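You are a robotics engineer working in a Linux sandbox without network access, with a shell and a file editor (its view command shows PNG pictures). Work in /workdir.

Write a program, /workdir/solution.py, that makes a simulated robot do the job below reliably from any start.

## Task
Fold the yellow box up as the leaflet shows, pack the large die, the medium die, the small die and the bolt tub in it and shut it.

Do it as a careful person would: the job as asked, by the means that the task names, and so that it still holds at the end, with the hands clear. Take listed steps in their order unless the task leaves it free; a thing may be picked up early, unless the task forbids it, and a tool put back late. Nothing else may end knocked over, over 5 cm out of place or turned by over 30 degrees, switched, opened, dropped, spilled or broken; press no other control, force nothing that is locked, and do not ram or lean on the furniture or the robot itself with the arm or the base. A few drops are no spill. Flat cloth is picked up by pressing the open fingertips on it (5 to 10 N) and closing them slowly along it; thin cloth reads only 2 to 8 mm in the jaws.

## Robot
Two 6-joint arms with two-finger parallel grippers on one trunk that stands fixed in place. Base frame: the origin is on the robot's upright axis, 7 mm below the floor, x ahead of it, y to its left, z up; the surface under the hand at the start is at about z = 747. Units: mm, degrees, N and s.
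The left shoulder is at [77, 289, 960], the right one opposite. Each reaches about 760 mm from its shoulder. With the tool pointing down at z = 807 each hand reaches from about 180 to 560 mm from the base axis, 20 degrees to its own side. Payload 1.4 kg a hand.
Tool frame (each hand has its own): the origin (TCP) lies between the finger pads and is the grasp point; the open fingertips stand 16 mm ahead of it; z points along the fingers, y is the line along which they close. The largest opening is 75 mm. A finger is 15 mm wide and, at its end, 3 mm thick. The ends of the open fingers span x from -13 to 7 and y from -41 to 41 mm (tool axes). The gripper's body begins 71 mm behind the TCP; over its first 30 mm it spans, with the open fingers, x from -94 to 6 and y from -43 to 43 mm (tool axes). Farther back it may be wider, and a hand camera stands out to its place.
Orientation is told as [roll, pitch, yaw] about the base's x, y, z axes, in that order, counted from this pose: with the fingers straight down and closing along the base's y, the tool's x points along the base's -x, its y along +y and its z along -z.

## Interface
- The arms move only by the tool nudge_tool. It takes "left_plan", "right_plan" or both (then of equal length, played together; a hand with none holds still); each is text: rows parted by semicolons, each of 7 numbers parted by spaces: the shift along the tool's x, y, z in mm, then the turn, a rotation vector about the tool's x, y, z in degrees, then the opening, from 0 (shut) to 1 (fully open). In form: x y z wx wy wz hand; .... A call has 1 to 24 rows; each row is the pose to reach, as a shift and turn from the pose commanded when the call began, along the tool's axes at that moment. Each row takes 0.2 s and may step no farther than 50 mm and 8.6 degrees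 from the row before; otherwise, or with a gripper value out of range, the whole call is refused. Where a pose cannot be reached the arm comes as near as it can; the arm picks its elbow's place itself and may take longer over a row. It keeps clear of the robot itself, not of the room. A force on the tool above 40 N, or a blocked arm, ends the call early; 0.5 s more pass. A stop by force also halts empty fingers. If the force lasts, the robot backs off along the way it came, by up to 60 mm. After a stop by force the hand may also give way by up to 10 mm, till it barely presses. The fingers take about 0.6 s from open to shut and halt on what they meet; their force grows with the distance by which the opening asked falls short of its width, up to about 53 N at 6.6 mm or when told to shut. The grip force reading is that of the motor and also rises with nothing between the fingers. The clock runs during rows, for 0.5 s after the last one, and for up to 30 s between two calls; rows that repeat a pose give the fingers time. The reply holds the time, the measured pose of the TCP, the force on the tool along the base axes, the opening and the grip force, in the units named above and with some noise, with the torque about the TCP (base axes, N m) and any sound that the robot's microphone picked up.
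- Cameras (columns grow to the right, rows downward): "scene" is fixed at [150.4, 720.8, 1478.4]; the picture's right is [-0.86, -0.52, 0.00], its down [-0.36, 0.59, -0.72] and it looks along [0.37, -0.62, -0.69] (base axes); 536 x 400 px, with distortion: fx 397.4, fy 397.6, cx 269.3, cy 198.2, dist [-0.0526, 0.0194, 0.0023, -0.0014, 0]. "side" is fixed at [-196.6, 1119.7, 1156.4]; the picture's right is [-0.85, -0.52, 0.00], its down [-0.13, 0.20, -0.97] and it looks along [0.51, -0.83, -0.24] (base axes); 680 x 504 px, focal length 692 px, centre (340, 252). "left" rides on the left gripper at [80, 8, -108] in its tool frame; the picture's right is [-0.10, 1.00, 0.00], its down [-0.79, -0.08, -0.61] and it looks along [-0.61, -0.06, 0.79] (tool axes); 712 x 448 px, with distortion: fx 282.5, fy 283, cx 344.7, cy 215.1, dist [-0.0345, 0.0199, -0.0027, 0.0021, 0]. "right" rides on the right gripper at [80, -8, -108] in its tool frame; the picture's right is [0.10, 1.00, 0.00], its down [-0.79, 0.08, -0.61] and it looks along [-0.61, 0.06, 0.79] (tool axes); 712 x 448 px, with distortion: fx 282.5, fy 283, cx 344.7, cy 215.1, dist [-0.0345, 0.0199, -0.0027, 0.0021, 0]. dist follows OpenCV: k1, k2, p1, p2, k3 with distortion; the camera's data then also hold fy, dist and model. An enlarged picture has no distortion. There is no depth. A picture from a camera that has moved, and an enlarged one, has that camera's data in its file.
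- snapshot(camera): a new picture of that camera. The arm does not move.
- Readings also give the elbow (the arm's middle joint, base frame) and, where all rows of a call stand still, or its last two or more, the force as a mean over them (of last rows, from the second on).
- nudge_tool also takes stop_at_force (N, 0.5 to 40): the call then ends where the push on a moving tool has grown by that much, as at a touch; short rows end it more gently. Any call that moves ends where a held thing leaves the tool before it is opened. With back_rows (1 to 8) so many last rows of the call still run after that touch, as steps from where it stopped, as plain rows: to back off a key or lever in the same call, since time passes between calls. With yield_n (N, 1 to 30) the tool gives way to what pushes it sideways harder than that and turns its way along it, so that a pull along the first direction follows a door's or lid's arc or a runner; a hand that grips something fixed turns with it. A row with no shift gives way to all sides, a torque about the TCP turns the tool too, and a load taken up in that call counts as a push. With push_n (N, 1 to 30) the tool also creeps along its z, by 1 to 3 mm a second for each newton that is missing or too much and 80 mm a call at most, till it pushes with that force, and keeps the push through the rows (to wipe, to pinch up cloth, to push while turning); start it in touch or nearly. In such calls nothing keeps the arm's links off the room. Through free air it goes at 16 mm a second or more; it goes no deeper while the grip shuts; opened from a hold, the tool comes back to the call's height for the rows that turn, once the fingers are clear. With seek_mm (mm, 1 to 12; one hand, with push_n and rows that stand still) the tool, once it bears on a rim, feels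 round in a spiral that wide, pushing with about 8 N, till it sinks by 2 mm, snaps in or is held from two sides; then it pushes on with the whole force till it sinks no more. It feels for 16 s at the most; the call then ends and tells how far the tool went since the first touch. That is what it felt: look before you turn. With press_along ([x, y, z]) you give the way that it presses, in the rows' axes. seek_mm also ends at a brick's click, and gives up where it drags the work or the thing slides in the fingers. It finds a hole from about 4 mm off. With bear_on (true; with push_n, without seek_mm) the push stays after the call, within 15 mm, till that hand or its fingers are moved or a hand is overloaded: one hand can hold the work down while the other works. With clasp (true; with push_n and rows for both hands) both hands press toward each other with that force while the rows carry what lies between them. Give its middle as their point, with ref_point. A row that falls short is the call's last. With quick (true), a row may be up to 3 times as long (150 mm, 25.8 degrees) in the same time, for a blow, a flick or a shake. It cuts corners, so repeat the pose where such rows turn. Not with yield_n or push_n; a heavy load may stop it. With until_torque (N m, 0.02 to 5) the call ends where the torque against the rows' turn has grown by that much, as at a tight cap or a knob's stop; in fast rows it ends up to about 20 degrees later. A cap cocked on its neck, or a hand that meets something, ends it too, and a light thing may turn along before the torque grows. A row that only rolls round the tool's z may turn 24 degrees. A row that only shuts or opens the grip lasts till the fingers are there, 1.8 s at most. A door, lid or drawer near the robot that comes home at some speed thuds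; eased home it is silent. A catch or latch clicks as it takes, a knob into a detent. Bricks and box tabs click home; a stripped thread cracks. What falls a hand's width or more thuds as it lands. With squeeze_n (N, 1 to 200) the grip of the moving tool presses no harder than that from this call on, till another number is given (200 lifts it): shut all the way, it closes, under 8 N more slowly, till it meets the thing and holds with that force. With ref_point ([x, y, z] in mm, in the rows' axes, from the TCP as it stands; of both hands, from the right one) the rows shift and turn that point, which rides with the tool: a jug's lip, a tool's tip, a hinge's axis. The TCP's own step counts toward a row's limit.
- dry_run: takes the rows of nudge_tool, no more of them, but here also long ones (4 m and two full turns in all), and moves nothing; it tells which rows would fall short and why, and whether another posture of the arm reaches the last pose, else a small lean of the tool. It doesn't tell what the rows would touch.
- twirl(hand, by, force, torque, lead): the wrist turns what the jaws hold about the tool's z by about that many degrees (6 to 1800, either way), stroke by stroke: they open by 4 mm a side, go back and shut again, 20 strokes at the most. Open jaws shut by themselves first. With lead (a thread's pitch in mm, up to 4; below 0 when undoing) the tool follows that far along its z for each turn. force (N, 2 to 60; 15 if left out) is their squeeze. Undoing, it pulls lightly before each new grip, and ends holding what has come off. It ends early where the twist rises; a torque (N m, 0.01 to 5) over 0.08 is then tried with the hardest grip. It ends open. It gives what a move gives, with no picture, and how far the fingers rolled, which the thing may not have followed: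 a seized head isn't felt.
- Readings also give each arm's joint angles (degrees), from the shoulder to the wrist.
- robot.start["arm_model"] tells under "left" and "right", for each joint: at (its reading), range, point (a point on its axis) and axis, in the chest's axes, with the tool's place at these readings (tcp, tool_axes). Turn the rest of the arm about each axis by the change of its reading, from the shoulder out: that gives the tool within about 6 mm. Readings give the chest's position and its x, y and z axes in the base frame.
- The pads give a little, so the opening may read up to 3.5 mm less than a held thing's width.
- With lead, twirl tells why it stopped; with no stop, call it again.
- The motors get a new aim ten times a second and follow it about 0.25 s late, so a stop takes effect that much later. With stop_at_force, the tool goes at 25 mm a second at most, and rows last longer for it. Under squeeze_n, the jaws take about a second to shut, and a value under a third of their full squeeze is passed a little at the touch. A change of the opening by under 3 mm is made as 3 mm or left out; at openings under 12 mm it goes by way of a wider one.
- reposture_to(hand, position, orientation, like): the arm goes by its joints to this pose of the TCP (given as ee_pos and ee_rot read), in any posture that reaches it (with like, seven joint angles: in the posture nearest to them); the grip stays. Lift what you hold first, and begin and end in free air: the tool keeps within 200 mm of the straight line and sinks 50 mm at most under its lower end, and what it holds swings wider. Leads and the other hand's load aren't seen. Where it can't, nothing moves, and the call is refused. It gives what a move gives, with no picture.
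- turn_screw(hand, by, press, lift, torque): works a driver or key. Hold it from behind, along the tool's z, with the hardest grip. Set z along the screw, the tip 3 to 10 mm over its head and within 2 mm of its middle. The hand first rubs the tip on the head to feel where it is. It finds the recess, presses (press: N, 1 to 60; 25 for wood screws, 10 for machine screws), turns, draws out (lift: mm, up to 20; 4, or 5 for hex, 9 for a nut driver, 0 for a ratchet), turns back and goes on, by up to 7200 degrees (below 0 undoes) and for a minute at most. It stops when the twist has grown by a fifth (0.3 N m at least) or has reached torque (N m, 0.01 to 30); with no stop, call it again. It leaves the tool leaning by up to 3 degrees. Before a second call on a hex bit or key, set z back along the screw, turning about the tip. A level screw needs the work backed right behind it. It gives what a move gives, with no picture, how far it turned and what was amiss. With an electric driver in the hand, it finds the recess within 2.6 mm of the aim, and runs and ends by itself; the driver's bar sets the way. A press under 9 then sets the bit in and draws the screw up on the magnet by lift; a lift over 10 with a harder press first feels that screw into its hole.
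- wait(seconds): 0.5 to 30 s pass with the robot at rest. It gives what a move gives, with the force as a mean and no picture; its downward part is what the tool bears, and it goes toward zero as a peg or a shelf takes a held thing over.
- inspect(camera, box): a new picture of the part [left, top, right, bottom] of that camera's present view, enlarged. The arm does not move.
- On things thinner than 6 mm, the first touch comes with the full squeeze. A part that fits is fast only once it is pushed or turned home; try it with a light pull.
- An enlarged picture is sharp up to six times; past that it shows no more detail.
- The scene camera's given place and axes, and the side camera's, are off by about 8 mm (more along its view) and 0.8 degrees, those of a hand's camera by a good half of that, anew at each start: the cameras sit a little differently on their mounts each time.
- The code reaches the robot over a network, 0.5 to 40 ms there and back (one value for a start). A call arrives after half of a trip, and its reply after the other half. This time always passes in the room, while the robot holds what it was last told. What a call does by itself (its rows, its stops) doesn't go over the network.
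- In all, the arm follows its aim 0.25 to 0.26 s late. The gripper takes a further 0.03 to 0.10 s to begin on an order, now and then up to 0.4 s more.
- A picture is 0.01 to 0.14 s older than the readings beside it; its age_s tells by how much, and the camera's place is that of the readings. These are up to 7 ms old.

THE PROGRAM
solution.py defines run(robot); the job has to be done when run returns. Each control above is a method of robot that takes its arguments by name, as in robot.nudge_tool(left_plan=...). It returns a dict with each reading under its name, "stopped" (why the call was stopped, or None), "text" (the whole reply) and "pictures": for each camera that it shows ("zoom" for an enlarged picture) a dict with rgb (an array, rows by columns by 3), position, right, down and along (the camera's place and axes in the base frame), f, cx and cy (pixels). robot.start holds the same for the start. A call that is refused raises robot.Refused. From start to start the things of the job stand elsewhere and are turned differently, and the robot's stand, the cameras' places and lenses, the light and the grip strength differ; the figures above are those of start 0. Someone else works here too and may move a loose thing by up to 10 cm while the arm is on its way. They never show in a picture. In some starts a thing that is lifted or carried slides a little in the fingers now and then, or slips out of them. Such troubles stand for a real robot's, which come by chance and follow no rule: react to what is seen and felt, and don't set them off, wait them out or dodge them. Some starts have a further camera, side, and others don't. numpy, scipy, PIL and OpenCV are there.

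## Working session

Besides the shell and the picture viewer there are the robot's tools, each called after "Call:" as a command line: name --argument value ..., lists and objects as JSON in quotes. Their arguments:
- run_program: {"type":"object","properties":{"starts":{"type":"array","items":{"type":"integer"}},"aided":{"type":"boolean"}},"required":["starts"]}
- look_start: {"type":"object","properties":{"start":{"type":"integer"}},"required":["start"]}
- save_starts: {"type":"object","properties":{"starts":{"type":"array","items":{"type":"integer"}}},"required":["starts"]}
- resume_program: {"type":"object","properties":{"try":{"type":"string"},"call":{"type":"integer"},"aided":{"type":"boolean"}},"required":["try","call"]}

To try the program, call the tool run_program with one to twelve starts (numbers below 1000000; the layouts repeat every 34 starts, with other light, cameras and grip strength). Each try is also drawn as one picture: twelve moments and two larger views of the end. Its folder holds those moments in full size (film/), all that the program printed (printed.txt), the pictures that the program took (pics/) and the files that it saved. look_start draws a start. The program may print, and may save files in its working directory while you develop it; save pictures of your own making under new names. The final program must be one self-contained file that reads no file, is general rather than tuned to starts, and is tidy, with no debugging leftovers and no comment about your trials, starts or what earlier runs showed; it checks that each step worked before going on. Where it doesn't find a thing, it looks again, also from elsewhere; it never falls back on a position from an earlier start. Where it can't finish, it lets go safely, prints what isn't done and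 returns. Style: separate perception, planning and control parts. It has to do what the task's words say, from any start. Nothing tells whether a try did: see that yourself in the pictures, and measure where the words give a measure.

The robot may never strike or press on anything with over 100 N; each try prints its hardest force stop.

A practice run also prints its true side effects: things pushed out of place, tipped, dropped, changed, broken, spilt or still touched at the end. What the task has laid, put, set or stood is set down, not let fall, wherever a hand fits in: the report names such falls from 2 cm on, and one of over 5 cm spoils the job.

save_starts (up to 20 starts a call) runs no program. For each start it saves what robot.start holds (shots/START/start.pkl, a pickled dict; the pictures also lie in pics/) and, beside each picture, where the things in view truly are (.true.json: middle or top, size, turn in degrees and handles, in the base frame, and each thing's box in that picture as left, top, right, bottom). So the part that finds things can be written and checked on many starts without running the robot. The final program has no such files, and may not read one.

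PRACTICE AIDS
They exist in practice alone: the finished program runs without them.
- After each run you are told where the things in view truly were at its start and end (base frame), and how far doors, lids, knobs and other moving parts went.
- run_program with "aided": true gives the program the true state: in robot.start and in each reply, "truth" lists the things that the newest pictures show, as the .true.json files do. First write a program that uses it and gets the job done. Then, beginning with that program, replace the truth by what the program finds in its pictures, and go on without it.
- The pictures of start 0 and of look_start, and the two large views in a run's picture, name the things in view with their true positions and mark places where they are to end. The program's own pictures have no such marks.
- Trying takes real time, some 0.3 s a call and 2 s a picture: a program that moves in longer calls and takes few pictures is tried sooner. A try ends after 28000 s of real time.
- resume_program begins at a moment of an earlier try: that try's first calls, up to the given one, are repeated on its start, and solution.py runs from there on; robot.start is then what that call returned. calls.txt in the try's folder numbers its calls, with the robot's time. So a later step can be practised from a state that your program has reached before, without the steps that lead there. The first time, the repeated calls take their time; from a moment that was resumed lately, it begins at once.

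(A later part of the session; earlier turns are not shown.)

```bash
cd /workdir && cat src/ctl.py src/bench.py
```

```text
FRICTION_LAG = np.array([0.42, 1.45, 0.9, 1.35, 0.95, 1.05])
STIFFNESS = np.array([75.0, 75.0, 75.0, 13.0, 13.0, 10.0])
WRIST_DELAY = np.array([0, 0, 0, 0.45, 0.45, 0.45])


class Hindered(Exception):
    """A move could not be made or was stopped; it may be tried again."""


class GiveUp(Exception):
    """The job cannot be finished."""


class Step:
    """A waypoint: tool pose, jaw width (None keeps it), and the force (N) that a point of the tool exerts."""

    def __init__(self, T, width=None, force=(0, 0, 0), speed=None, at=TIP):
        torque = np.cross(T[:3, :3] @ (at - TIP) / 1000, force)
        self.T, self.width, self.load, self.speed = T, width, np.r_[force, torque].astype(float), speed


class Arm:
    """One arm: its calibration, where it is, and where it has been told to be."""

    def __init__(self, start, hand):
        self.hand, self.side = hand, 1 if hand == "left" else -1
        self.chain = Chain(start, hand)
        self.chain.low[2] = 21.0
        self.offset = np.zeros(6)
        self.base, self.flange = np.eye(4), np.eye(4)
        self.mount = self.stated_mount = inv(read_pose(start, hand)) @ View(start["pictures"][hand]).pose
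        self.lag, self.bias, self.lead = FRICTION_LAG.copy(), np.zeros(6), np.zeros(6)
        self.grip, self.load = 1.0, np.zeros(6)
        self.read(start)
        self.q_aim, self.q_cmd, self.anchored = self.q.copy(), None, False

    def read(self, reply):
        self.q = self.chain.ik(read_pose(reply, self.hand))
        self.opening, self.squeeze = reply[self.hand + "_opening"], reply[self.hand + "_finger_force"]
        self.force, self.torque = np.array(reply[self.hand + "_wrist_force"]), np.array(reply[self.hand + "_torque"])

    def pose_at(self, q):
        return self.base @ self.chain.fk(q + self.offset) @ self.flange

    @property
    def pose(self):
        return self.pose_at(self.q)

    @property
    def aim(self):
        return self.pose_at(self.q_aim)

    def angles(self, T):
        """Motor angles for true tool poses."""
        return self.chain.ik(inv(self.base) @ T @ inv(self.flange)) - self.offset

    def slack(self, q):
        """Degrees left to the nearest joint limit."""
        return np.minimum(q - self.chain.low, self.chain.high - q).min(-1)

    def solve(self, T, q=None, margin=2.5):
        """Motor angles within the limits for a true tool pose, and by how much they miss it."""
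        q = np.clip(self.angles(T), self.chain.low + margin, self.chain.high - margin)
        distance, angle = gap(self.pose_at(q), T)
        return q, distance + 3 * angle

    def give(self, q, load):
        """How far (degrees) the soft joints give way under a load at the fingertips."""
        T, J = self.chain.fk_jacobian(q)
        torque = load[3:] + np.cross(T[:3, :3] @ TIP / 1000, load[:3])
        return np.degrees((J[:3].T @ load[:3] / 1000 + J[3:].T @ torque) / STIFFNESS)

    def command(self, q, load, ahead):
        """The motor command that, friction and load allowed for, takes the arm on to q."""
        self.lead = np.clip(self.lead + (q - self.q_aim) / 0.15, -1, 1)
        self.q_aim, self.load = q, load
        q = q + ahead + self.bias + self.lag * self.lead + self.give(q, load)
        return np.clip(q, self.chain.low + 0.3, self.chain.high - 0.3)


class Rig:
    """Both arms, moved together along paths of true tool poses."""

    def __init__(self, robot):
        self.robot = robot
        self.left, self.right = self.arms = Arm(robot.start, "left"), Arm(robot.start, "right")
        self.reply, self.heard = robot.start, ""

    def take(self, reply):
        for arm in self.arms:
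            arm.read(reply)
        self.reply = reply
        self.heard += str(reply.get("heard") or "")
        return reply

    def anchor(self, arm, q=None):
        """Commands an absolute pose, so that the command is known exactly."""
        q = arm.q if q is None else q
        T = arm.chain.fk(q)
        angles = Rotation.from_matrix(T[:3, :3] @ TOOL_DOWN).as_euler("xyz", degrees=True)
        self.take(self.robot.reposture_to(hand=arm.hand, position=[float(v) for v in T[:3, 3]],
                                          orientation=[float(v) for v in angles]))
        arm.q_cmd, arm.q_aim, arm.lead, arm.anchored = q.copy(), arm.q.copy(), np.zeros(6), True

    def send(self, rows, **options):
        """Plays rows of (motor command, opening) for each arm, in as few calls as can be."""
        held = {arm: (arm.q_cmd, arm.grip) for arm in self.arms}
        while any(rows.values()):
            origins = {arm: arm.chain.fk(arm.q_cmd) for arm in rows}
            plans, played = {arm: [] for arm in rows}, []
            previous = {arm: arm.q_cmd for arm in rows}
            for k in range(len(next(iter(rows.values())))):
                gaps = [gap(arm.chain.fk(previous[arm]), arm.chain.fk(steps[k][0])) for arm, steps in rows.items()]
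                parts = int(max(max(d / 45, a / 8) for d, a in gaps)) + 1
                if len(played) + parts > 24:
                    break
                played += [k] * parts
                for arm, steps in rows.items():
                    for i in range(1, parts + 1):
                        D = inv(origins[arm]) @ arm.chain.fk(previous[arm] + (steps[k][0] - previous[arm]) * i / parts)
                        numbers = [*D[:3, 3], *np.degrees(rotvec(D[:3, :3])), steps[k][1]]
                        plans[arm].append(" ".join("%.3f" % v for v in numbers))
                    previous[arm] = steps[k][0]
            reply = self.take(self.robot.nudge_tool(**{arm.hand + "_plan": ";".join(p) for arm, p in plans.items()}, **options))
            stopped = reply["stopped"] or ""
            short = " ".join(f"{key} {value}" for key, value in reply.items() if "out of reach" in key)
            row = re.search(r"row (\d+)", stopped or short)
            last = played[min(int(row.group(1)), len(played)) - 1] if row else played[-1]
            for arm, steps in rows.items():
                arm.q_cmd, arm.grip = ([(arm.q_cmd, arm.grip)] + steps)[last + (not short)]
            rows = {arm: steps[last + (not stopped):] for arm, steps in rows.items()}
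            if stopped or short:
                self.heed(stopped, short)
                count = max(map(len, rows.values()))
                rows = {arm: rows.get(arm, [held[arm]] * count) for arm in self.arms}

    def heed(self, stopped, short):
        """Keeps the commands in step with a call that was stopped or fell short; only the jaws' slip alarm is passed over."""
        halted = short or "left the tool" not in stopped
        for arm in self.arms:
            arm.anchored = False
            if stopped:
                arm.q_cmd = arm.q.copy()
            if halted:
                arm.q_aim, arm.load = arm.q.copy(), np.zeros(6)
        if halted:
            raise Hindered(stopped or short)

    def go(self, paths, speed=100.0, **options):
        """Moves each arm through its waypoints; the arms reach waypoints of the same number together."""
        paths = {arm: [s if isinstance(s, Step) else Step(s) for s in (path if isinstance(path, list) else [path])]
                 for arm, path in paths.items()}
        targets = {arm: [] for arm in paths}
        last = {arm: (arm.aim, arm.q_aim, arm.grip, arm.load) for arm in paths}
        for k in range(max(map(len, paths.values()))):
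            goals = {arm: path[min(k, len(path) - 1)] for arm, path in paths.items()}
            gaps = [(*gap(last[arm][0], goal.T), np.linalg.norm((goal.load - last[arm][3])[:3])) for arm, goal in goals.items()]
            pace = min(goal.speed or speed for goal in goals.values())
            swing = max(np.abs(arm.solve(goal.T)[0] - last[arm][1])[:4].max() for arm, goal in goals.items())
            count = int(np.ceil(max(max(d / min(0.2 * pace, 32), max(a, swing) / min(0.06 * pace, 6.5), f / 4, 0.1) for d, a, f in gaps)))
            for arm, goal in goals.items():
                T, q, grip, load = last[arm]
                new_grip = grip if goal.width is None else float(np.clip(goal.width / JAWS, 0, 1))
                for s in np.arange(1, count + 1) / count:
                    q, miss = arm.solve(blend(T, goal.T, s), q)
                    if miss > 6:
                        raise Hindered(f"{arm.hand} hand misses {goal.T[:3, 3].round()} by {miss:.0f} at {q.round()}")
                    targets[arm].append((q, grip + s * (new_grip - grip), load + s * (goal.load - load)))
                last[arm] = (goal.T, q, new_grip, goal.load)
        self.play(targets, **options)

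    def play(self, targets, **options):
        """Plays rows of (motor angles, opening, load), with the sluggish wrist joints led a little."""
        rows = {}
        for arm, steps in targets.items():
            steps = steps + steps[-1:]
            angles = np.array([arm.q_aim] + [step[0] for step in steps + steps[-1:]])
            ahead = (angles[2:] - angles[:-2]) / 2 * WRIST_DELAY
            rows[arm] = [(arm.command(q, load, lead), grip) for (q, grip, load), lead in zip(steps, ahead)]
        self.send(rows, **options)

    def settle(self, *arms, tolerance=1.2, rounds=4):
        """Corrects what friction has left between the arms' aims and their readings."""
        for corrected in range(rounds):
            rows = {}
            for arm in arms:
                distance, angle = gap(arm.pose @ pose(p=TIP), arm.aim @ pose(p=TIP))
                if corrected and distance > max(9, 21 - 6 * corrected):
                    raise Hindered(f"something is in the {arm.hand} hand's way")
                if distance > tolerance or angle > 0.8 * tolerance:
                    error = arm.q_aim - arm.q
                    lead = np.where(np.abs(error) > [0.08, 0.1, 0.12, 0.2, 0.2, 0.4], np.sign(error), 0)
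                    pull = (arm.q_cmd - arm.q) * lead
                    step = 0.75 * error * np.abs(lead) + lead * np.maximum(0.72 * arm.lag - pull, 0)
                    arm.lead = np.where(lead == 0, arm.lead, lead)
                    rows[arm] = [(np.clip(arm.q_cmd + step, arm.chain.low + 0.3, arm.chain.high - 0.3), arm.grip)] * 2
            if not rows:
                return
            self.send(rows)

    def set_grip(self, grips, **options):
        self.send({arm: [(arm.q_cmd, grip)] for arm, grip in grips.items()}, **options)
SEARCH_RADIUS = 830.0


class Eyes:
    """Takes pictures, with each camera where the calibration puts it and the arms masked."""

    def __init__(self, rig):
        self.rig = rig
        self.fixed = {name: picture for name, picture in rig.robot.start["pictures"].items() if name in ("scene", "side")}
        self.corrections = dict.fromkeys(sorted(self.fixed), np.eye(4))

    def masked(self, view):
        for arm in self.rig.arms:
            centres, radii = arm_balls(arm, arm.q, arm.opening)
            view.hide(centres, radii + 8)
        return view

    def from_hand(self, arm):
        view = View(self.rig.robot.snapshot(camera=arm.hand)["pictures"][arm.hand])
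        arm.q = arm.chain.ik(view.pose @ inv(arm.stated_mount))
        view.pose, view.spread = arm.pose @ arm.mount, np.repeat([0.4, 1.5], 3)
        return self.masked(view)

    def from_room(self, camera, points=None):
        """A fixed camera's view, enlarged round the points if some are given."""
        if points is None:
            view = View(self.rig.robot.snapshot(camera=camera)["pictures"][camera])
        else:
            whole = View(self.fixed[camera])
            whole.pose = self.corrections[camera] @ whole.pose
            pixels, size = whole.project(points), np.array([whole.width, whole.height])
            corners = np.r_[np.clip(pixels.min(0) - 14, 0, size - 60), np.clip(pixels.max(0) + 14, 60, size)]
            view = View(self.rig.robot.inspect(camera=camera, box=[int(v) for v in corners])["pictures"]["zoom"])
        view.pose = self.corrections[camera] @ view.pose
        return self.masked(view)

    def from_around(self, points):
        return [self.from_room(camera, points) for camera in self.corrections]


class Bench:
    """The robot with what it knows of the room and the box: it looks, and takes the hands about without collisions."""

    def __init__(self, robot):
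        self.rig = Rig(robot)
        self.eyes = Eyes(self.rig)
        self.room = self.box = None
        self.rests, self.pinning = {}, None

    def other(self, arm):
        return self.rig.right if arm is self.rig.left else self.rig.left

    def travel(self, arm, goal, width=None, weight=0.0):
        """Takes a hand, and what it holds if that has a weight (N), through free air to a pose."""
        grip = arm.grip if width is None else width / JAWS
        if arm.solve(goal)[1] > 6:
            raise Hindered(f"the {arm.hand} hand does not reach its place")
        rows, lack = route(self.room, self.box, arm, self.other(arm), goal, max(arm.opening, grip * JAWS), 15 * (weight > 0))
        if lack > 14:
            raise Hindered(f"the {arm.hand} hand has no free way")
        grips = np.linspace(arm.grip, grip, len(rows) + 1)[1:]
        self.rig.play({arm: [(q, g, np.eye(6)[2] * weight) for q, g in zip(rows, grips)]}, **({} if weight else {"squeeze_n": 200}))
        if not arm.anchored and not weight:
            self.rig.anchor(arm, rows[-1])

    def park(self, arm):
        if arm.hand in self.rests and gap(arm.aim, self.rests[arm.hand])[0] > 30:
            self.travel(arm, self.rests[arm.hand], JAWS)

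    def make_way(self, arm, poses):
        """Parks the other arm if it is in the way of these poses."""
        other, poses = self.other(arm), np.concatenate([poses, above(poses, 70)])
        if arm_clearance(other, other.q_aim, other.opening, arm, arm.angles(poses), JAWS) < 110:
            self.park(other)

    def pin(self, arm, T):
        """Presses the box to the table with shut fingers."""
        self.make_way(arm, T[None])
        self.travel(arm, T @ pose(p=(0, 0, -60)), 0)
        self.rig.go({arm: T @ pose(p=(0, 0, -12))}, 120)
        self.rig.settle(arm, tolerance=3)
        self.pinning = arm
        self.rig.go({arm: [T, Step(T, force=(0, 0, -PIN_FORCE))]}, 25)

    def unpin(self):
        if self.pinning:
            arm, self.pinning = self.pinning, None
            self.rig.go({arm: [arm.aim, above(arm.aim, 8), above(arm.aim, 8) @ pose(p=(0, 0, -60))]}, 120)

    def let_go(self):
        """Opens the jaws a little and lifts both hands clear of whatever they touch."""
        for arm in sorted(self.rig.arms, key=lambda arm: arm is self.pinning):
            grip = min(arm.opening + 16, JAWS) / JAWS
            with suppress(Hindered):
                self.rig.play({arm: [(arm.q, grip, np.zeros(6))] * 3}, squeeze_n=200)
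            for away in (0, 30, 60):
                with suppress(Hindered):
                    start = pose(p=(away, arm.side * away, 25 + away)) @ arm.pose
                    rows = np.linspace(arm.q, raised(arm, start, self.room.level + 125), 3 if away else 8)[1:]
                    self.rig.play({arm: [(q, grip, np.zeros(6)) for q in rows]})
                    break
        self.pinning = None

    def glance(self, arms=(), loose=None):
        """Finds the box's place and folds anew with the fixed cameras and those of these hands. Gives the views."""
        views = [self.eyes.from_hand(arm) for arm in arms] + self.eyes.from_around(self.box.points())
        self.box = track_box(self.box, views, loose or {})
        return views

    def observe(self, arms, loose):
        """Finds what a move has made of the loose creases; if a glance shows too little, looks from elsewhere."""
        expected, views = self.box, self.glance(arms, loose)
        if any(is_missing(self.box, views, name) for name in list(loose)[-1:]):
            self.box = expected.moved(self.box.pose)
            self.examine(loose, views)

    def examine(self, loose=None, views=()):
        """Looks the box over with each hand's camera in turn."""
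        self.unpin()
        views = list(views)
        for arm in self.rig.arms:
            self.park(self.other(arm))
            views.append(self.look_at(arm, self.box.points()[::23]))
        views += self.eyes.from_around(self.box.points())
        self.box = review_folds(track_box(self.box, views, loose or {}), views)

    def look_at(self, arm, points, rank=0):
        """A view of some points from a good place for the hand's camera; a higher rank gives a less good one."""
        postures = lookouts(self.room, self.box, arm, self.other(arm), points)
        if not len(postures):
            raise Hindered(f"the {arm.hand} hand has no place to look from")
        self.travel(arm, arm.pose_at(postures[min(rank, len(postures) - 1)]), JAWS)
        return self.eyes.from_hand(arm)

    def find(self, items):
        """Finds items anew: the right hand looks from one place after another till it has seen each close by."""
        arm, places = self.rig.right, self.room.places(-60)
        places = places[np.linalg.norm(places - arm.chain.points[0], axis=1) < SEARCH_RADIUS]
        places[:, 2] += CARD * (panel_at(apply(inv(self.box.pose), places)[:, :2]) == 0)
        unseen, close = places[self.room.support(places) > 0][::23], []
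        self.park(self.rig.left)
        far = self.eyes.from_around(unseen)
        for look in range(9):
            found = find_items(items, places, far + close, self.box)
            sure = {item: place for item, place in found.items() if item_scores(item, place[None], close, self.box, 3)[0] > ITEM_SEEN}
            for item in items:
                item.place = found.get(item)
            if len(sure) == len(items):
                return
            doubtful = np.array([place for item, place in found.items() if item not in sure])
            close.append(self.look_at(arm, doubtful if len(doubtful) and look % 3 < 2 else unseen, 12 * look))
            left = ~close[-1].sees(unseen) | (np.linalg.norm(unseen - close[-1].pose[:3, 3], axis=1) > 380)
            unseen = unseen[left] if left.any() else unseen
        raise GiveUp("the " + " and the ".join(item.name for item in items if item not in sure) + " cannot be found")

    def look_round(self, arm, sightings):
        """Calibrates an arm and its camera by looking at the flat blank from many sides; gives the views."""
        self.park(self.other(arm))
        postures = lookouts(self.room, self.box, arm, self.other(arm), self.box.points()[::23])
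        views, close_ups = [], []
        for choice in (postures, postures[1::3], postures[2::3]):
            for q in spread_out(choice, 7, arm.q):
                self.travel(arm, arm.chain.fk(q), JAWS)
                close_ups.append(View(self.rig.robot.inspect(camera=arm.hand, box=FINGERTIP_WINDOW)["pictures"]["zoom"]))
                view = self.eyes.from_hand(arm)
                if locate_camera(view, self.box, [4.0, 25.0]):
                    views.append(view)
                    sightings.append((arm, arm.q, inv(self.box.pose) @ view.pose))
                    self.box = Box(calibrate_arms(sightings, self.box.pose)[0])
            if len(views) >= 5 and calibrate_mount(arm, close_ups):
                self.box = Box(calibrate_arms(sightings, self.box.pose)[0])
                return views
        raise GiveUp(f"the {arm.hand} hand's camera does not find the flat box")

    def survey(self):
        """Finds the flat blank, calibrates the arms and the cameras on it, and maps the table."""
        rig, eyes = self.rig, self.eyes
        scene = eyes.masked(View(eyes.fixed["scene"]))
        self.box = fit_box(Box(search_blank(scene, ROUGH_LEVEL)[0]), [scene], (12, 8, 5, 4), 20, {})[0]
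        self.room = map_room([scene], self.box)
        places = [np.array(eyes.fixed[camera]["position"]) for camera in eyes.corrections]
        for arm in rig.arms:
            rig.anchor(arm)
            self.rests[arm.hand] = resting_pose(self.room, self.box, arm, places)
        sightings, views = [], []
        for arm in rig.arms:
            views += self.look_round(arm, sightings)
        self.park(rig.right)
        for view, sighting in zip(views, sightings):
            view.pose = self.box.pose @ sighting[2]
        for camera in list(eyes.corrections):
            view = eyes.from_room(camera, self.box.points())
            stated = view.pose
            if locate_camera(view, self.box, [1.0, 8.0]):
                eyes.corrections[camera] = view.pose @ inv(stated)
                views.append(eyes.from_room(camera))
            else:
                del eyes.corrections[camera]
        self.room = map_room(views, self.box)
        self.room.items = [Item(name) for name in ITEM_PROFILES]
        self.find(self.room.items)
```

```bash
cd /workdir && cat tmp/hooks.py tmp/mk.py tmp/x2.py; ls runs 2>/dev/null | tail -15; ls
```

```text
# ---------------- dev hooks
from copy import deepcopy
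import pickle,time,base64,zlib,traceback
np.set_printoptions(precision=1,suppress=True,linewidth=200)
TN={'left side':'near_side','right side':'far_side','left front ear':'near_front_ear','left back ear':'near_back_ear','right front ear':'far_front_ear','right back ear':'far_back_ear','front wall':'front','wall top':'top','inner wall':'inner','back wall':'back','lid':'lid','left lid wing':'near_wing','right lid wing':'far_wing','lid flap':'flap'}
SHORT={'near_side':'ns','far_side':'fs','near_front_ear':'nfe','near_back_ear':'nbe','far_front_ear':'ffe','far_back_ear':'fbe','near_wing':'nw','far_wing':'fw'}
class D: n=0; t=0; truth={}; fresh=set(); M=np.eye(4); out=[]; obs=[]; states={}; calls=[]; t0=time.time(); pics=0
def log(*a): D.out.append(' '.join(str(x) for x in a)); open('dev.txt','w').write('\n'.join(D.out)+'\n')
_print=print
def print(*a): log('PRINT #%d'%D.n,*a); _print(*[str(x)[:110] for x in a])
class Rec:
    def __init__(s,robot): s.r=robot; s.start=robot.start; s.Refused=robot.Refused; s.take(robot.start)
    def take(s,r):
        for t in r.get('truth',[]): n=t['name'].replace('yellow box ',''); n=TN.get(n,n); D.truth[n]=t; D.fresh.add(n)
        D.t=r.get('t',D.t)
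    def __getattr__(s,n):
        f=getattr(s.r,n)
        def g(**k):
            D.n+=1; r=f(**k)
            if r.get('pictures'):
                s.take(r)
                for p in r['pictures'].values(): p['number']=D.pics; D.pics+=1
            D.t=r.get('t',D.t); D.calls.append((D.n,n,{k:v for k,v in r.items() if k not in('pictures','text')}))
            if r.get('heard') or r.get('stopped'): log('   [%d]'%D.n,r.get('heard') or '',(r.get('stopped') or '')[:70])
            return r
        return g
_vi=View.__init__
def _vinit(s,p): _vi(s,p); s.number=p.get('number')
View.__init__=_vinit
def vdata(v): return dict(number=v.number,pose=v.pose.copy(),spread=v.spread,hidden=zlib.compress(v.hidden.tobytes()))
def true_box():
    b=D.truth['yellow box']; c=b['centre']
    B=D.M@level_pose(c[0],c[1],0,b['yaw']); B[2,3]=D.level
    return Box(B,{n:t['now'] for n,t in D.truth.items() if 'now' in t and n in PANELS})
def wrap(owner,name):
    def deco(f):
        old=getattr(owner,name) if owner else globals()[name]
        new=lambda *a,**k:f(old,*a,**k)
        setattr(owner,name,new) if owner else globals().__setitem__(name,new)
    return deco
def fs(F,names): return ' '.join('%s=%.0f'%(SHORT.get(n,n),F[n]) for n in names)
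@wrap(None,'track_box')
def _(old,box,views,loose):
    rec=dict(n=D.n,pose=box.pose,folds=box.folds,loose=loose,views=[vdata(v) for v in views]); D.obs.append(rec)
    b=old(box,views,loose); s='  see#%d (%.0f,%.0f,%.0f) %s agree %.2f/%d'%(D.n,*b.pose[:2,3],yaw_of(b.pose),fs(b.folds,['roll' if n=='top' else n for n in loose]),*agreement(b,views))
    if gap(b.pose,box.pose)[0]>4 or gap(b.pose,box.pose)[1]>2: s+=' moved %.0f/%.0f'%gap(b.pose,box.pose)
    if D.truth:
        t=true_box(); rec.update(true_pose=t.pose,true_folds=t.folds,fresh=set(D.fresh))
        bad=[n for n in NAMES[1:] if n in D.fresh and abs(t.folds[m:='roll' if n in('top','inner') else n]-b.folds[m])>4]
        if bad: s+=' TRUE '+fs(t.folds,bad)+' SEEN '+fs(b.folds,bad)
        if CHEAT: b=b.folded({n:t.folds[n] for n in bad})
        if 'yellow box' in D.fresh and (gap(t.pose,b.pose)[0]>3.5 or gap(t.pose,b.pose)[1]>1.5):
            s+=' POSE OFF %.1f/%.1f'%gap(t.pose,b.pose)
            if CHEAT: b=b.moved(t.pose)
        if D.truth['yellow box'].get('tilt'): s+=' tilt %s'%D.truth['yellow box']['tilt']
    log(s); return b
@wrap(None,'review_folds')
def _(old,box,views):
    D.obs[-1]['review']=True; b=old(box,views); c=[n for n in NAMES if abs(b.folds[n]-box.folds[n])>4]
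    log('  examined#%d'%D.n,fs(b.folds,[n for n in NAMES if abs(b.folds[n])>3]),*(['WAS',fs(box.folds,c)] if c else [])); return box if CHEAT else b
@wrap(Bench,'examine')
def _(old,self,*a,**k): D.fresh.clear(); return old(self,*a,**k)
@wrap(Rig,'settle')
def _(old,self,*arms,**k):
    a=arms[0]; E=[]; dist=lambda:E.append(round(float(gap(a.pose@pose(p=TIP),a.aim@pose(p=TIP))[0]),1)); dist(); send=self.send
    self.send=lambda *x,**y:(send(*x,**y),dist())
    try: old(self,*arms,**k)
    finally:
        del self.send
        if max(E[1:]+[0])>5.5: log('   settle#%d'%D.n,a.hand[0],E)
@wrap(Bench,'glance')
def _(old,self,*a,**k): D.fresh.clear(); return old(self,*a,**k)
def _note(self,tag,arm):
    s='   %s#%d tip %s dev %s op %.1f'%(tag,D.n,tip_of(inv(self.box.pose)@arm.pose),tip_of(inv(self.box.pose)@arm.pose)-tip_of(inv(self.box.pose)@arm.aim),arm.opening)
    if D.truth and NOTES:
        D.fresh.clear(); self.eyes.from_room(list(self.eyes.corrections)[-1],self.box.points()); F=true_box().folds
        s+=' '+fs(F,[n for n in NAMES if n in D.fresh and abs(F[n]-self.box.folds[n])>2 and not('ear' in n and abs(F[n]-90)<2)])
    log(s)
Bench.note=_note
@wrap(None,'calibrate_arms')
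def _(old,*a): r=old(*a); D.res=r[1]; return r
@wrap(None,'calibrate_mount')
def _(old,arm,v): r=old(arm,v); log('mount',arm.hand,r,arm.mount[:3,3]-arm.stated_mount[:3,3]); return r
def checkpoint(b):
    room=(D.room,[i.__dict__ for i in b.room.items])
    D.states[D.n]=zlib.compress(pickle.dumps(dict(arms=[dict(a.__dict__,chain=None) for a in b.rig.arms],room=room,box=(b.box.pose,b.box.folds),rests=b.rests,corr=b.eyes.corrections,M=D.M,truth=D.truth,start=D.start,n=D.n,left=D.left)))
@wrap(Room,'__init__')
def _(old,r,*a): D.room=a; old(r,*a)
@wrap(None,'map_room')
def _(old,views,box):
    D.obs.append(dict(survey=[vdata(v) for v in views],pose=box.pose,truth=deepcopy(D.truth))); D.level=box.pose[2,3]
    if D.truth: D.M=np.eye(4); D.M=box.pose@inv(true_box().pose)
    return old(views,box)
def ierr(i,p): return '%.0f'%np.linalg.norm(apply(D.M,D.truth[i.name]['centre'])[:2]-p[:2])+('T%s'%D.truth[i.name]['tilt'] if D.truth[i.name].get('tilt',0)>5 else '') if i.name in D.truth else '(%.0f,%.0f)'%tuple(p[:2])
@wrap(None,'find_items')
def _(old,items,places,views,box):
    D.finding=True; r=old(items,places,views,box); D.finding=False
    D.obs.append(dict(n=D.n,items=[i.name for i in items],views=[vdata(v) for v in views],pose=box.pose,folds=box.folds,truth=deepcopy(D.truth)))
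    log('   find#%d'%D.n,len(views),[i.name[0]+ierr(i,p) for i,p in r.items()]); return r
@wrap(None,'pinpoint')
def _(old,i,near,views,box):
    r=old(i,near,views,box)
    if not getattr(D,'finding',0):
        D.obs.append(dict(n=D.n,items=[i.name],near=near,views=[vdata(v) for v in views],pose=box.pose,folds=box.folds,truth=deepcopy(D.truth)))
        log('   spot#%d %s shift %s like %.2f err'%(D.n,i.name,(r[0]-near)[:2],r[1]),ierr(i,r[0]))
    return r
@wrap(Bench,'survey')
def _(old,b):
    if STATE:
        for a,d in zip(b.rig.arms,STATE['arms']): d.pop('chain'); a.__dict__.update(d)
        r=STATE['room']
        if isinstance(r,dict): r=((r['level'],r['inset']>0,r['fixtures']),[dict(place=np.r_[d['place'],r['level']]) for d in r['items']])
        b.room=Room(*r[0]); b.room.items=[Item(n) for n in ITEM_PROFILES]
        for i,d in zip(b.room.items,r[1]): i.place=d['place']
        b.box=Box(*STATE['box']); b.rests=STATE['rests']; b.eyes.corrections=STATE['corr']; D.M=STATE['M']; D.level=b.room.level
        b.glance(); return
    old(b)
    log('survey #%d t=%.0f wall %.0f'%(D.n,D.t,time.time()-D.t0),len(D.res),'rms',np.sqrt(((D.res*[1.5,1.5,1.5,.35,.35,.35])**2).mean(0)),list(b.eyes.corrections),b.box.pose[:3,3],'%.0f'%yaw_of(b.box.pose))
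@wrap(None,'fold_next')
def _(old,b,stage,later):
    if STATE and STATE.get('left',99)<len(later): return True
    D.left=len(later); checkpoint(b)
    if any(t.label==STOP for t in stage): raise SystemError('dev stop')
    return old(b,stage,later)
for _n in('pack_next','shut_next'):
    @wrap(None,_n)
    def _(old,b,_n=_n):
        if STATE and STATE.get('left',99)==-2 and _n[0]=='p': return True
        D.left=-1-(_n[0]=='s'); checkpoint(b); log('#%d t=%.0f %s -'%(D.n,D.t,_n[:4]))
        if STOP==_n[:4]: raise SystemError('dev stop')
        return old(b)
@wrap(None,'perform')
def _(old,b,task,way,pin):
    h=getattr(way,'hinge',None)
    log('#%d t=%.0f/%.0f %s %s'%(D.n,D.t,time.time()-D.t0,task.label,way.arm.hand[0]),(h.along,h.flip,h.slant) if h else (way.flip,way.lead,way.goal),'' if pin is None else 'pin %s tilt %.0f'%(tip_of(pin)[:2],np.degrees(np.arccos(-pin[2,2]))))
    return old(b,task,way,pin)
@wrap(None,'relocate')
def _(old,b,way,T): log('#%d t=%.0f %s %s to (%.0f,%.0f,%.0f)'%(D.n,D.t,'carry' if way.grips else 'drag',way.arm.hand[0],*T[:2,3],yaw_of(T))); return old(b,way,T)
@wrap(None,'run')
def _(old,robot):
    global STATE
    R=Rec(robot); STATE=BLOB and pickle.loads(zlib.decompress(base64.b64decode(BLOB[min(BLOB,key=lambda k:abs(k[0]-robot.start['t']) if 't' in robot.start else min(abs(x-sum(p['position'])) for x in k[1] for p in robot.start['pictures'].values()))] if len(BLOB)>1 else [*BLOB.values()][0])))
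    if STATE:
        R.start=deepcopy(STATE['start']); D.n=STATE['n']; D.truth=STATE['truth'] if CHEAT else {}
        for p in R.start['pictures'].values(): p['rgb']=np.zeros(p['rgb'],np.uint8)
    D.start=dict(R.start,pictures={c:dict(p,rgb=p['rgb'].shape) for c,p in R.start['pictures'].items()})
    try: old(R)
    except SystemError: pass
    except Exception: log(traceback.format_exc()[-900:]); _print('CRASH',traceback.format_exc()[-300:])
    finally:
        log('END #%d t=%.0f wall %.0f'%(D.n,D.t,time.time()-D.t0)); pickle.dump(dict(obs=D.obs,states=D.states,calls=D.calls,M=D.M),open('dev.pkl','wb'))
"""mk.py [final] [run=NNN call=N] [STOP=label CHEAT=0 NOTES=0] [extra=file]: builds solution.py from src (+ dev hooks)."""
import sys,pickle,base64,glob,os
os.chdir('/workdir'); o=dict(a.split('=') for a in sys.argv[1:] if '=' in a)
s='\n\n'.join(open(f'src/{p}.py').read() for p in open('src/ORDER').read().split())
if 'final' not in sys.argv:
    blob=None
    if 'at' in o:
        blob={}
        for x in o['at'].split(','):
            r,n=x.split(':'); d=pickle.load(open(f'runs/{r}/dev.pkl','rb'))
            import zlib; P=pickle.loads(zlib.decompress(d['states'][int(n)]))['start']['pictures']
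            blob[([c[2]['t'] for c in d['calls'] if c[0]<=int(n) and 't' in c[2]]+[0])[-1 if int(n)<d['calls'][0][0] else -2],tuple(float(sum(p['position'])) for p in P.values())]=base64.b64encode(d['states'][int(n)])
    s+='\n\nBLOB=%r\nSTOP=%r\nCHEAT=%s\nNOTES=%s\n'%(blob,o.get('STOP'),o.get('CHEAT',1),o.get('NOTES',1))+open('tmp/hooks.py').read()
    if 'extra' in o: s+=open('tmp/'+o['extra']).read()
compile(s,'s','exec'); open('solution.py','w').write(s); print(len(s.splitlines()),'lines')

def hook_tabs(bench, arm, hinge):
    rig=bench.rig
    def nt(tag):
        p,l=hinge.place_of(arm); D.fresh.clear(); bench.eyes.from_room('scene',bench.box.points()); F=true_box().folds
        log('  ',tag,p,'l%.0f op%.1f'%(l,arm.opening),np.array([F[n] for n in('front','top','inner','near_side','far_side')]),'' if {'top','near_side','far_side'}<=D.fresh else 'stale')
    def at(lean,w,z=10,down=0,x=-3.4): return hinge.step((x,z),lean,w,force=(0,-down))
    nt('rolled')
    for L,sq in ((-16,25),(-16,200),(-24,200)):
        x=-3.4+20*sind(L)
        rig.go({arm:[at(0,26,14),at(L,28,14,0,x)]},40); nt('lean')
        rig.set_grip({arm:0},squeeze_n=sq); nt('shut')
        rig.go({arm:[at(L/2,0,14,10,(x-3.4)/2)]*2},30); nt('half')
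        rig.go({arm:[at(-3,0,14,10)]*2},30); nt('-3')
        rig.go({arm:[at(3,0,14,10)]*2},30); nt('+3')
        rig.set_grip({arm:0},squeeze_n=7)
        rig.go({arm:[at(0,0,5,22)]*3},40); nt('slid')
        rig.go({arm:[at(0,0,2,5),at(0,13,2,5),at(0,24,8)]},40); rig.set_grip({arm:arm.grip},squeeze_n=200); nt('parted')
        if 'click' in rig.heard: break
    raise SystemError
110_start21
110_start26
110_start7
111_start21
112_start21
113_start21
114_start21
115_start21
116_start21
117_start21
118_start21
119_start10
119_start2
119_start26
119_start7
pics
runs
shots
solution.py
src
src_old
start0
tmp
```

```bash
cd /workdir && cat tmp/lg.py | head -30; grep -n "" runs/119_start2/dev.txt | sed -n '1,200p' | cut -c1-170 | awk '/front r|roll r/{f=1} f' | head -70
```

```text
"""lg.py RUN [fromcall]: compact log"""
import sys,glob,re
for d in sorted(glob.glob(f'/workdir/runs/{sys.argv[1]}*')):
    out=[]; last=None; n0=int(sys.argv[2]) if len(sys.argv)>2 and sys.argv[2]!='v' else 0; on=not n0
    for l in open(d+'/dev.txt').read().splitlines():
        m=re.match(r'#(\d+) t=(\S+) (\w+) (\w)(.*)',l)
        if m and int(m[1])>=n0: on=True
        if not on or (not any('#' in o[:3] for o in out) and l.startswith(('   find','survey')) and not n0 and 'v' not in sys.argv) or 'left the tool' in l or l.startswith('mount') or 'frame off' in l: continue
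        if m:
            if m[3] in('carry','drag'): out.append(f'\n#{m[1]} {m[3]} {m[4]}{m[5]}'); last=None
            elif m[3]!=last: out.append(f'\n#{m[1]} {m[3]} {m[4]}:'); last=m[3]
            continue
        m=re.match(r'\s+see#(\d+) \(.*?\) (.*?) ?agree (\S+)/(\d+)(.*)',l)
        if m:
            s=','.join(x.split('=')[1] for x in m[2].split()); e=m[5]
            if float(m[3])<.7: e=f' ag{m[3]}'+e
            t=re.search(r' TRUE (.*?) SEEN (.*?)( POSE.*| tilt.*|$)',e)
            if t:
                p=[(a,b.split('=')[1]) for a,b in zip(t[1].split(),t[2].split())]; p=[f'{a}(seen {b})' for a,b in p if abs(float(a.split('=')[1])-float(b))>6]
                e=e.replace(t[0],''.join(' '+x for x in p)+t[3])
            if s or e: out.append(' '+s+(f' [#{m[1]}{e}]' if e else ''))
        else: out.append('\n'+l[:170]); last=None
    print('==',d.split('/')[-1],''.join(out))
72:#448 t=827/890 front r (0, -1, -10) pin [ 0. 42.] tilt 10
73:   settle#454 l [7.3, 7.1, 2.3]
74:  see#457 (335,78,-18)  agree 0.96/603
75:  see#468 (335,79,-18) front=34 roll=27 agree 0.95/734
76:#469 t=873/930 roll r (0, -1, 0) pin [ 0. 42.] tilt 20
77:  see#474 (335,79,-18)  agree 0.97/597
78:   rolling#480 tip [ -2.  -56.4  44.7] dev [-2.   4.7 17.4] op 41.2 front=92 top=32 inner=73 ns=83 nfe=100 fs=83 ffe=100
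79:  see#485 (335,79,-18) front=48 roll=62 agree 0.95/697
80:#486 t=900/956 roll r (0, -1, 0) pin [ 0. 42.] tilt 20
81:  see#493 (335,79,-18)  agree 0.96/570
82:   rolling#500 tip [ -1.5 -57.1   3.9] dev [ -1.6   3.9 -23.4] op 41.8 front=88 top=40 inner=95 ns=85 fs=85
83:   pinched#505 tip [ -2.  -77.9   4.6] dev [ -2.   -8.7 -10.9] op 9.0 front=91 top=58 inner=122 ns=88 fs=88
84:   pinched#510 tip [ -1.4 -77.6   6.7] dev [-1.5 -8.4 -8.8] op 9.1 front=90 top=64 inner=116 fs=88
85:   [512]  stopped in row 3 (right hand): the force on the tool passed its limit 
86:PRINT #512 Trying again: stopped in row 3 (right hand): the force on the tool passed its limit at 40 N (the readings are from after the stop); the commanded pose is no
87:  see#527 (333,65,-19)  agree 0.82/1029 moved 14/1 TRUE top=34 inner=71 SEEN top=46 inner=16
88:  examined#527 front=54 top=8 inner=96 ns=82 nfe=87 nbe=90 fs=81 ffe=85 fbe=91 WAS front=49 top=46 inner=16
89:   find#529 2 ['s112', 'l153', 'm228']
90:   find#532 3 ['m2']
91:   find#534 4 ['m2']
92:   find#536 5 ['m2']
93:   find#538 6 ['s3', 'l3', 'm2', 'b4']
94:#538 t=1008/1061 roll r (0, -1, 0) pin [ 0. 42.] tilt 20
95:  see#545 (333,64,-19)  agree 0.90/543
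96:   rolling#550 tip [ -3.2 -55.1  27. ] dev [-3.2  4.  -0.3] op 38.5 front=90 top=31 inner=101 fs=84
97:   [552]  stopped in row 3 (right hand): the held thing left the tool; the comma
98:   pinched#556 tip [ -2.3 -71.4   7.4] dev [-2.3 -2.2 -8.1] op 8.7 front=90 top=64 inner=115 fs=88
99:   pinched#561 tip [ -2.9 -72.1   8.3] dev [-2.9 -3.  -7.2] op 8.8 front=90 top=66 inner=113 fs=88
100:   pinched#566 tip [ -2.4 -72.5   8.2] dev [-2.4 -3.4 -7.3] op 8.8 front=90 top=68 inner=112 fs=88
101:   pinched#571 tip [ -2.6 -72.3   7.8] dev [-2.6 -3.2 -7.7] op 8.8 front=90 top=70 inner=110 fs=88
102:   pinched#576 tip [ -2.5 -73.    7.8] dev [-2.6 -3.8 -7.7] op 8.8 front=90 top=71 inner=109 fs=88
103:  see#582 (332,62,-20) front=43 roll=112 agree 0.89/576 TRUE front=52 SEEN front=43
104:#583 t=1099/1169 roll r (0, -1, 0) pin [ 0. 58.] tilt 10
105:  see#593 (332,62,-20)  agree 0.86/468 TRUE front=52 SEEN front=44
106:   rolling#597 tip [ -2.3 -55.1  29.2] dev [-2.4  3.9  1.9] op 37.6 front=91 top=32 inner=98 nfe=92 fs=84 ffe=92
107:   pinched#602 tip [ -3.1 -71.   10.5] dev [-3.1 -1.8 -5. ] op 8.8 front=90 top=69 inner=111 fs=88
108:   pinched#607 tip [ -3.5 -72.    8.6] dev [-3.6 -2.9 -6.9] op 8.8 front=90 top=72 inner=108 fs=88
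109:   pinched#612 tip [ -2.5 -72.7   9.1] dev [-2.6 -3.6 -6.4] op 8.8 front=90 top=73 inner=107 fs=88
110:   pinched#617 tip [ -2.3 -72.9   8.4] dev [-2.3 -3.7 -7.1] op 8.8 front=90 top=73 inner=107 fs=88
111:   pinched#622 tip [ -1.9 -73.5   8.4] dev [-1.9 -4.3 -7.1] op 9.0 front=90 top=74 inner=106 fs=88
112:  see#628 (331,60,-20) front=48 roll=117 agree 0.81/511 TRUE front=52 top=42 inner=70 fs=82 SEEN front=48 top=56 inner=61 fs=88
113:#629 t=1188/1283 roll r (0, -1, 0) pin [ 0. 58.] tilt 10
114:  see#638 (331,60,-20)  agree 0.90/484
115:   rolling#643 tip [ -2.4 -54.7  27.2] dev [-2.4  4.3 -0.1] op 38.2 front=91 top=34 inner=98 ns=84 nfe=92 ffe=92
116:   [645]  stopped in row 3 (right hand): the held thing left the tool; the comma
117:   pinched#649 tip [ -2.1 -71.4   7.8] dev [-2.1 -2.2 -7.7] op 8.8 front=90 top=71 inner=109 fs=88
118:   pinched#654 tip [ -1.5 -71.5   8.7] dev [-1.5 -2.4 -6.8] op 8.8 front=90 top=74 inner=106 fs=88
119:   pinched#659 tip [ -2.4 -72.1   8.5] dev [-2.4 -2.9 -7. ] op 8.8 front=90 top=74 inner=106 fs=89
120:   [661]  stopped in row 4 (right hand): the force on the tool passed its limit 
121:PRINT #661 Trying again: stopped in row 4 (right hand): the force on the tool passed its limit at 40 N (the readings are from after the stop); the commanded pose is n
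122:  see#676 (330,59,-20)  agree 0.92/1131
123:  examined#676 front=55 top=7 inner=104 ns=82 nfe=85 nbe=90 fs=82 ffe=84 fbe=91 WAS front=50 top=52 inner=61
124:   find#678 2 ['s112', 'm278', 'l147']
125:   find#682 3 ['l5', 'm7', 'b4']
126:   find#685 4 ['l5', 'm7', 'b4']
127:   find#687 5 ['l5', 'm7', 'b4']
128:   find#689 6 ['l5', 'm7', 'b4']
129:   find#691 7 ['l5', 's3', 'm2', 'b4']
130:PRINT #691 Not done: the roll does not fold
131:END #696 t=1337 wall 1428
```

```bash
cd /workdir && cat src/blank.py | head -75
```

```text
CARD = 3.0


def mirrored(half):
    return half + [(-x, y) for x, y in reversed(half)]


def blank_panels():
    """name -> (parent, point on the crease, axis that folds it up, outline), all in the flat blank."""
    panels = {
        "floor": (None, (0, 0), (1, 0), mirrored([(86.5, -71.5), (86.5, 71.5)])),
        "front": ("floor", (0, -71.5), (-1, 0), mirrored([(88, -119.6), (88, -71.5)])),
        "top": ("front", (0, -119.6), (-1, 0), mirrored([(84, -126.4), (84, -119.6)])),
        "inner": ("top", (0, -126.4), (-1, 0), mirrored([(29.5, -172.7), (32, -175.6), (62.5, -175.6), (65, -172.7),
                                                          (81.1, -172.7), (84, -126.4)])),
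        "back": ("floor", (0, 71.5), (1, 0), mirrored([(86.5, 71.5), (86.5, 119.6)])),
        "lid": ("back", (0, 119.6), (1, 0), mirrored([(82.8, 119.6), (82.8, 252.7)])),
        "flap": ("lid", (0, 252.7), (1, 0), mirrored([(77.7, 252.7), (65.6, 292.7)])),
    }
    one_side = {
        "side": ("floor", (86.5, 0), (0, -1), [(86.5, -68.1), (134.7, -68.1), (134.7, 68.1), (86.5, 68.1)]),
        "front_ear": ("side", (0, -68.1), (-1, 0), [(89.5, -128.3), (122.8, -128.3), (132.8, -108.2), (132.8, -68.1),
                                                    (89.5, -68.1)]),
        "back_ear": ("side", (0, 68.1), (1, 0), [(89.5, 68.1), (132.8, 68.1), (132.8, 103.9), (122.7, 123.9),
                                                 (89.5, 123.9)]),
        "wing": ("lid", (82, 0), (0, -1), [(82, 125.5), (90.1, 127.7), (99.2, 133.8), (110.2, 147.3), (122.1, 169.7),
                                           (122.1, 230.8), (82, 246.4)]),
    }
    for label, s in (("near_", -1), ("far_", 1)):
        for name, (parent, (x, y), (ax, ay), outline) in one_side.items():
            panels[label + name] = (label + parent if parent == "side" else parent, (s * x, y), (ax, s * ay),
                                    [(s * a, b) for a, b in outline][::s])
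    return panels


PANELS = blank_panels()
NAMES = list(PANELS)
SLOTS = [[(a, -67.3), (a, -62.8), (b, -62.8), (b, -67.3)] for a, b in ((29, 66), (-66, -29))]


def panel_poses(folds):
    """For each panel, what carries its points from the flat blank to where they are at these fold angles."""
    poses = {}
    for name, (parent, point, axis, _) in PANELS.items():
        R, p = rot([*axis, 0], folds.get(name, 0.0)), np.array([*point, CARD / 2])
        poses[name] = (poses[parent] if parent else np.eye(4)) @ pose(R, p - R @ p)
    return poses


def panel_map():
    """Which panel covers each half millimetre of the flat blank, counted from 1."""
    labels = np.zeros((1000, 600), np.uint8)
    for number, panel in enumerate(PANELS.values(), 1):
        cv2.fillPoly(labels, [np.rint((np.array(panel[3]) + [150, 190]) * 32).astype(np.int32)], number, shift=4)
    return labels


PANEL_MAP = panel_map()


def panel_at(points):
    """Index of the panel at points of the flat blank; -1 beside it."""
    cells = np.clip(np.rint((points + [150, 190]) * 2), 0, [599, 999]).astype(int)
    return PANEL_MAP[cells[..., 1], cells[..., 0]].astype(int) - 1


def rims(step=3.5):
    """Points along the panels' rims: their panel, the panel beyond them, their place and their outward normal."""
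    outlines = list(enumerate(np.array(panel[3]) for panel in PANELS.values())) + [(0, np.array(slot)) for slot in SLOTS]
    found = []
    for k, (index, outline) in enumerate(outlines):
        for a, b in zip(outline, np.roll(outline, -1, 0)):
            length = np.linalg.norm(b - a)
            normal = np.array([b[1] - a[1], a[0] - b[0]]) / length
            for p in a + np.outer(np.arange(2, length - 1.9, step) / length, b - a) if length > 7 else []:
```

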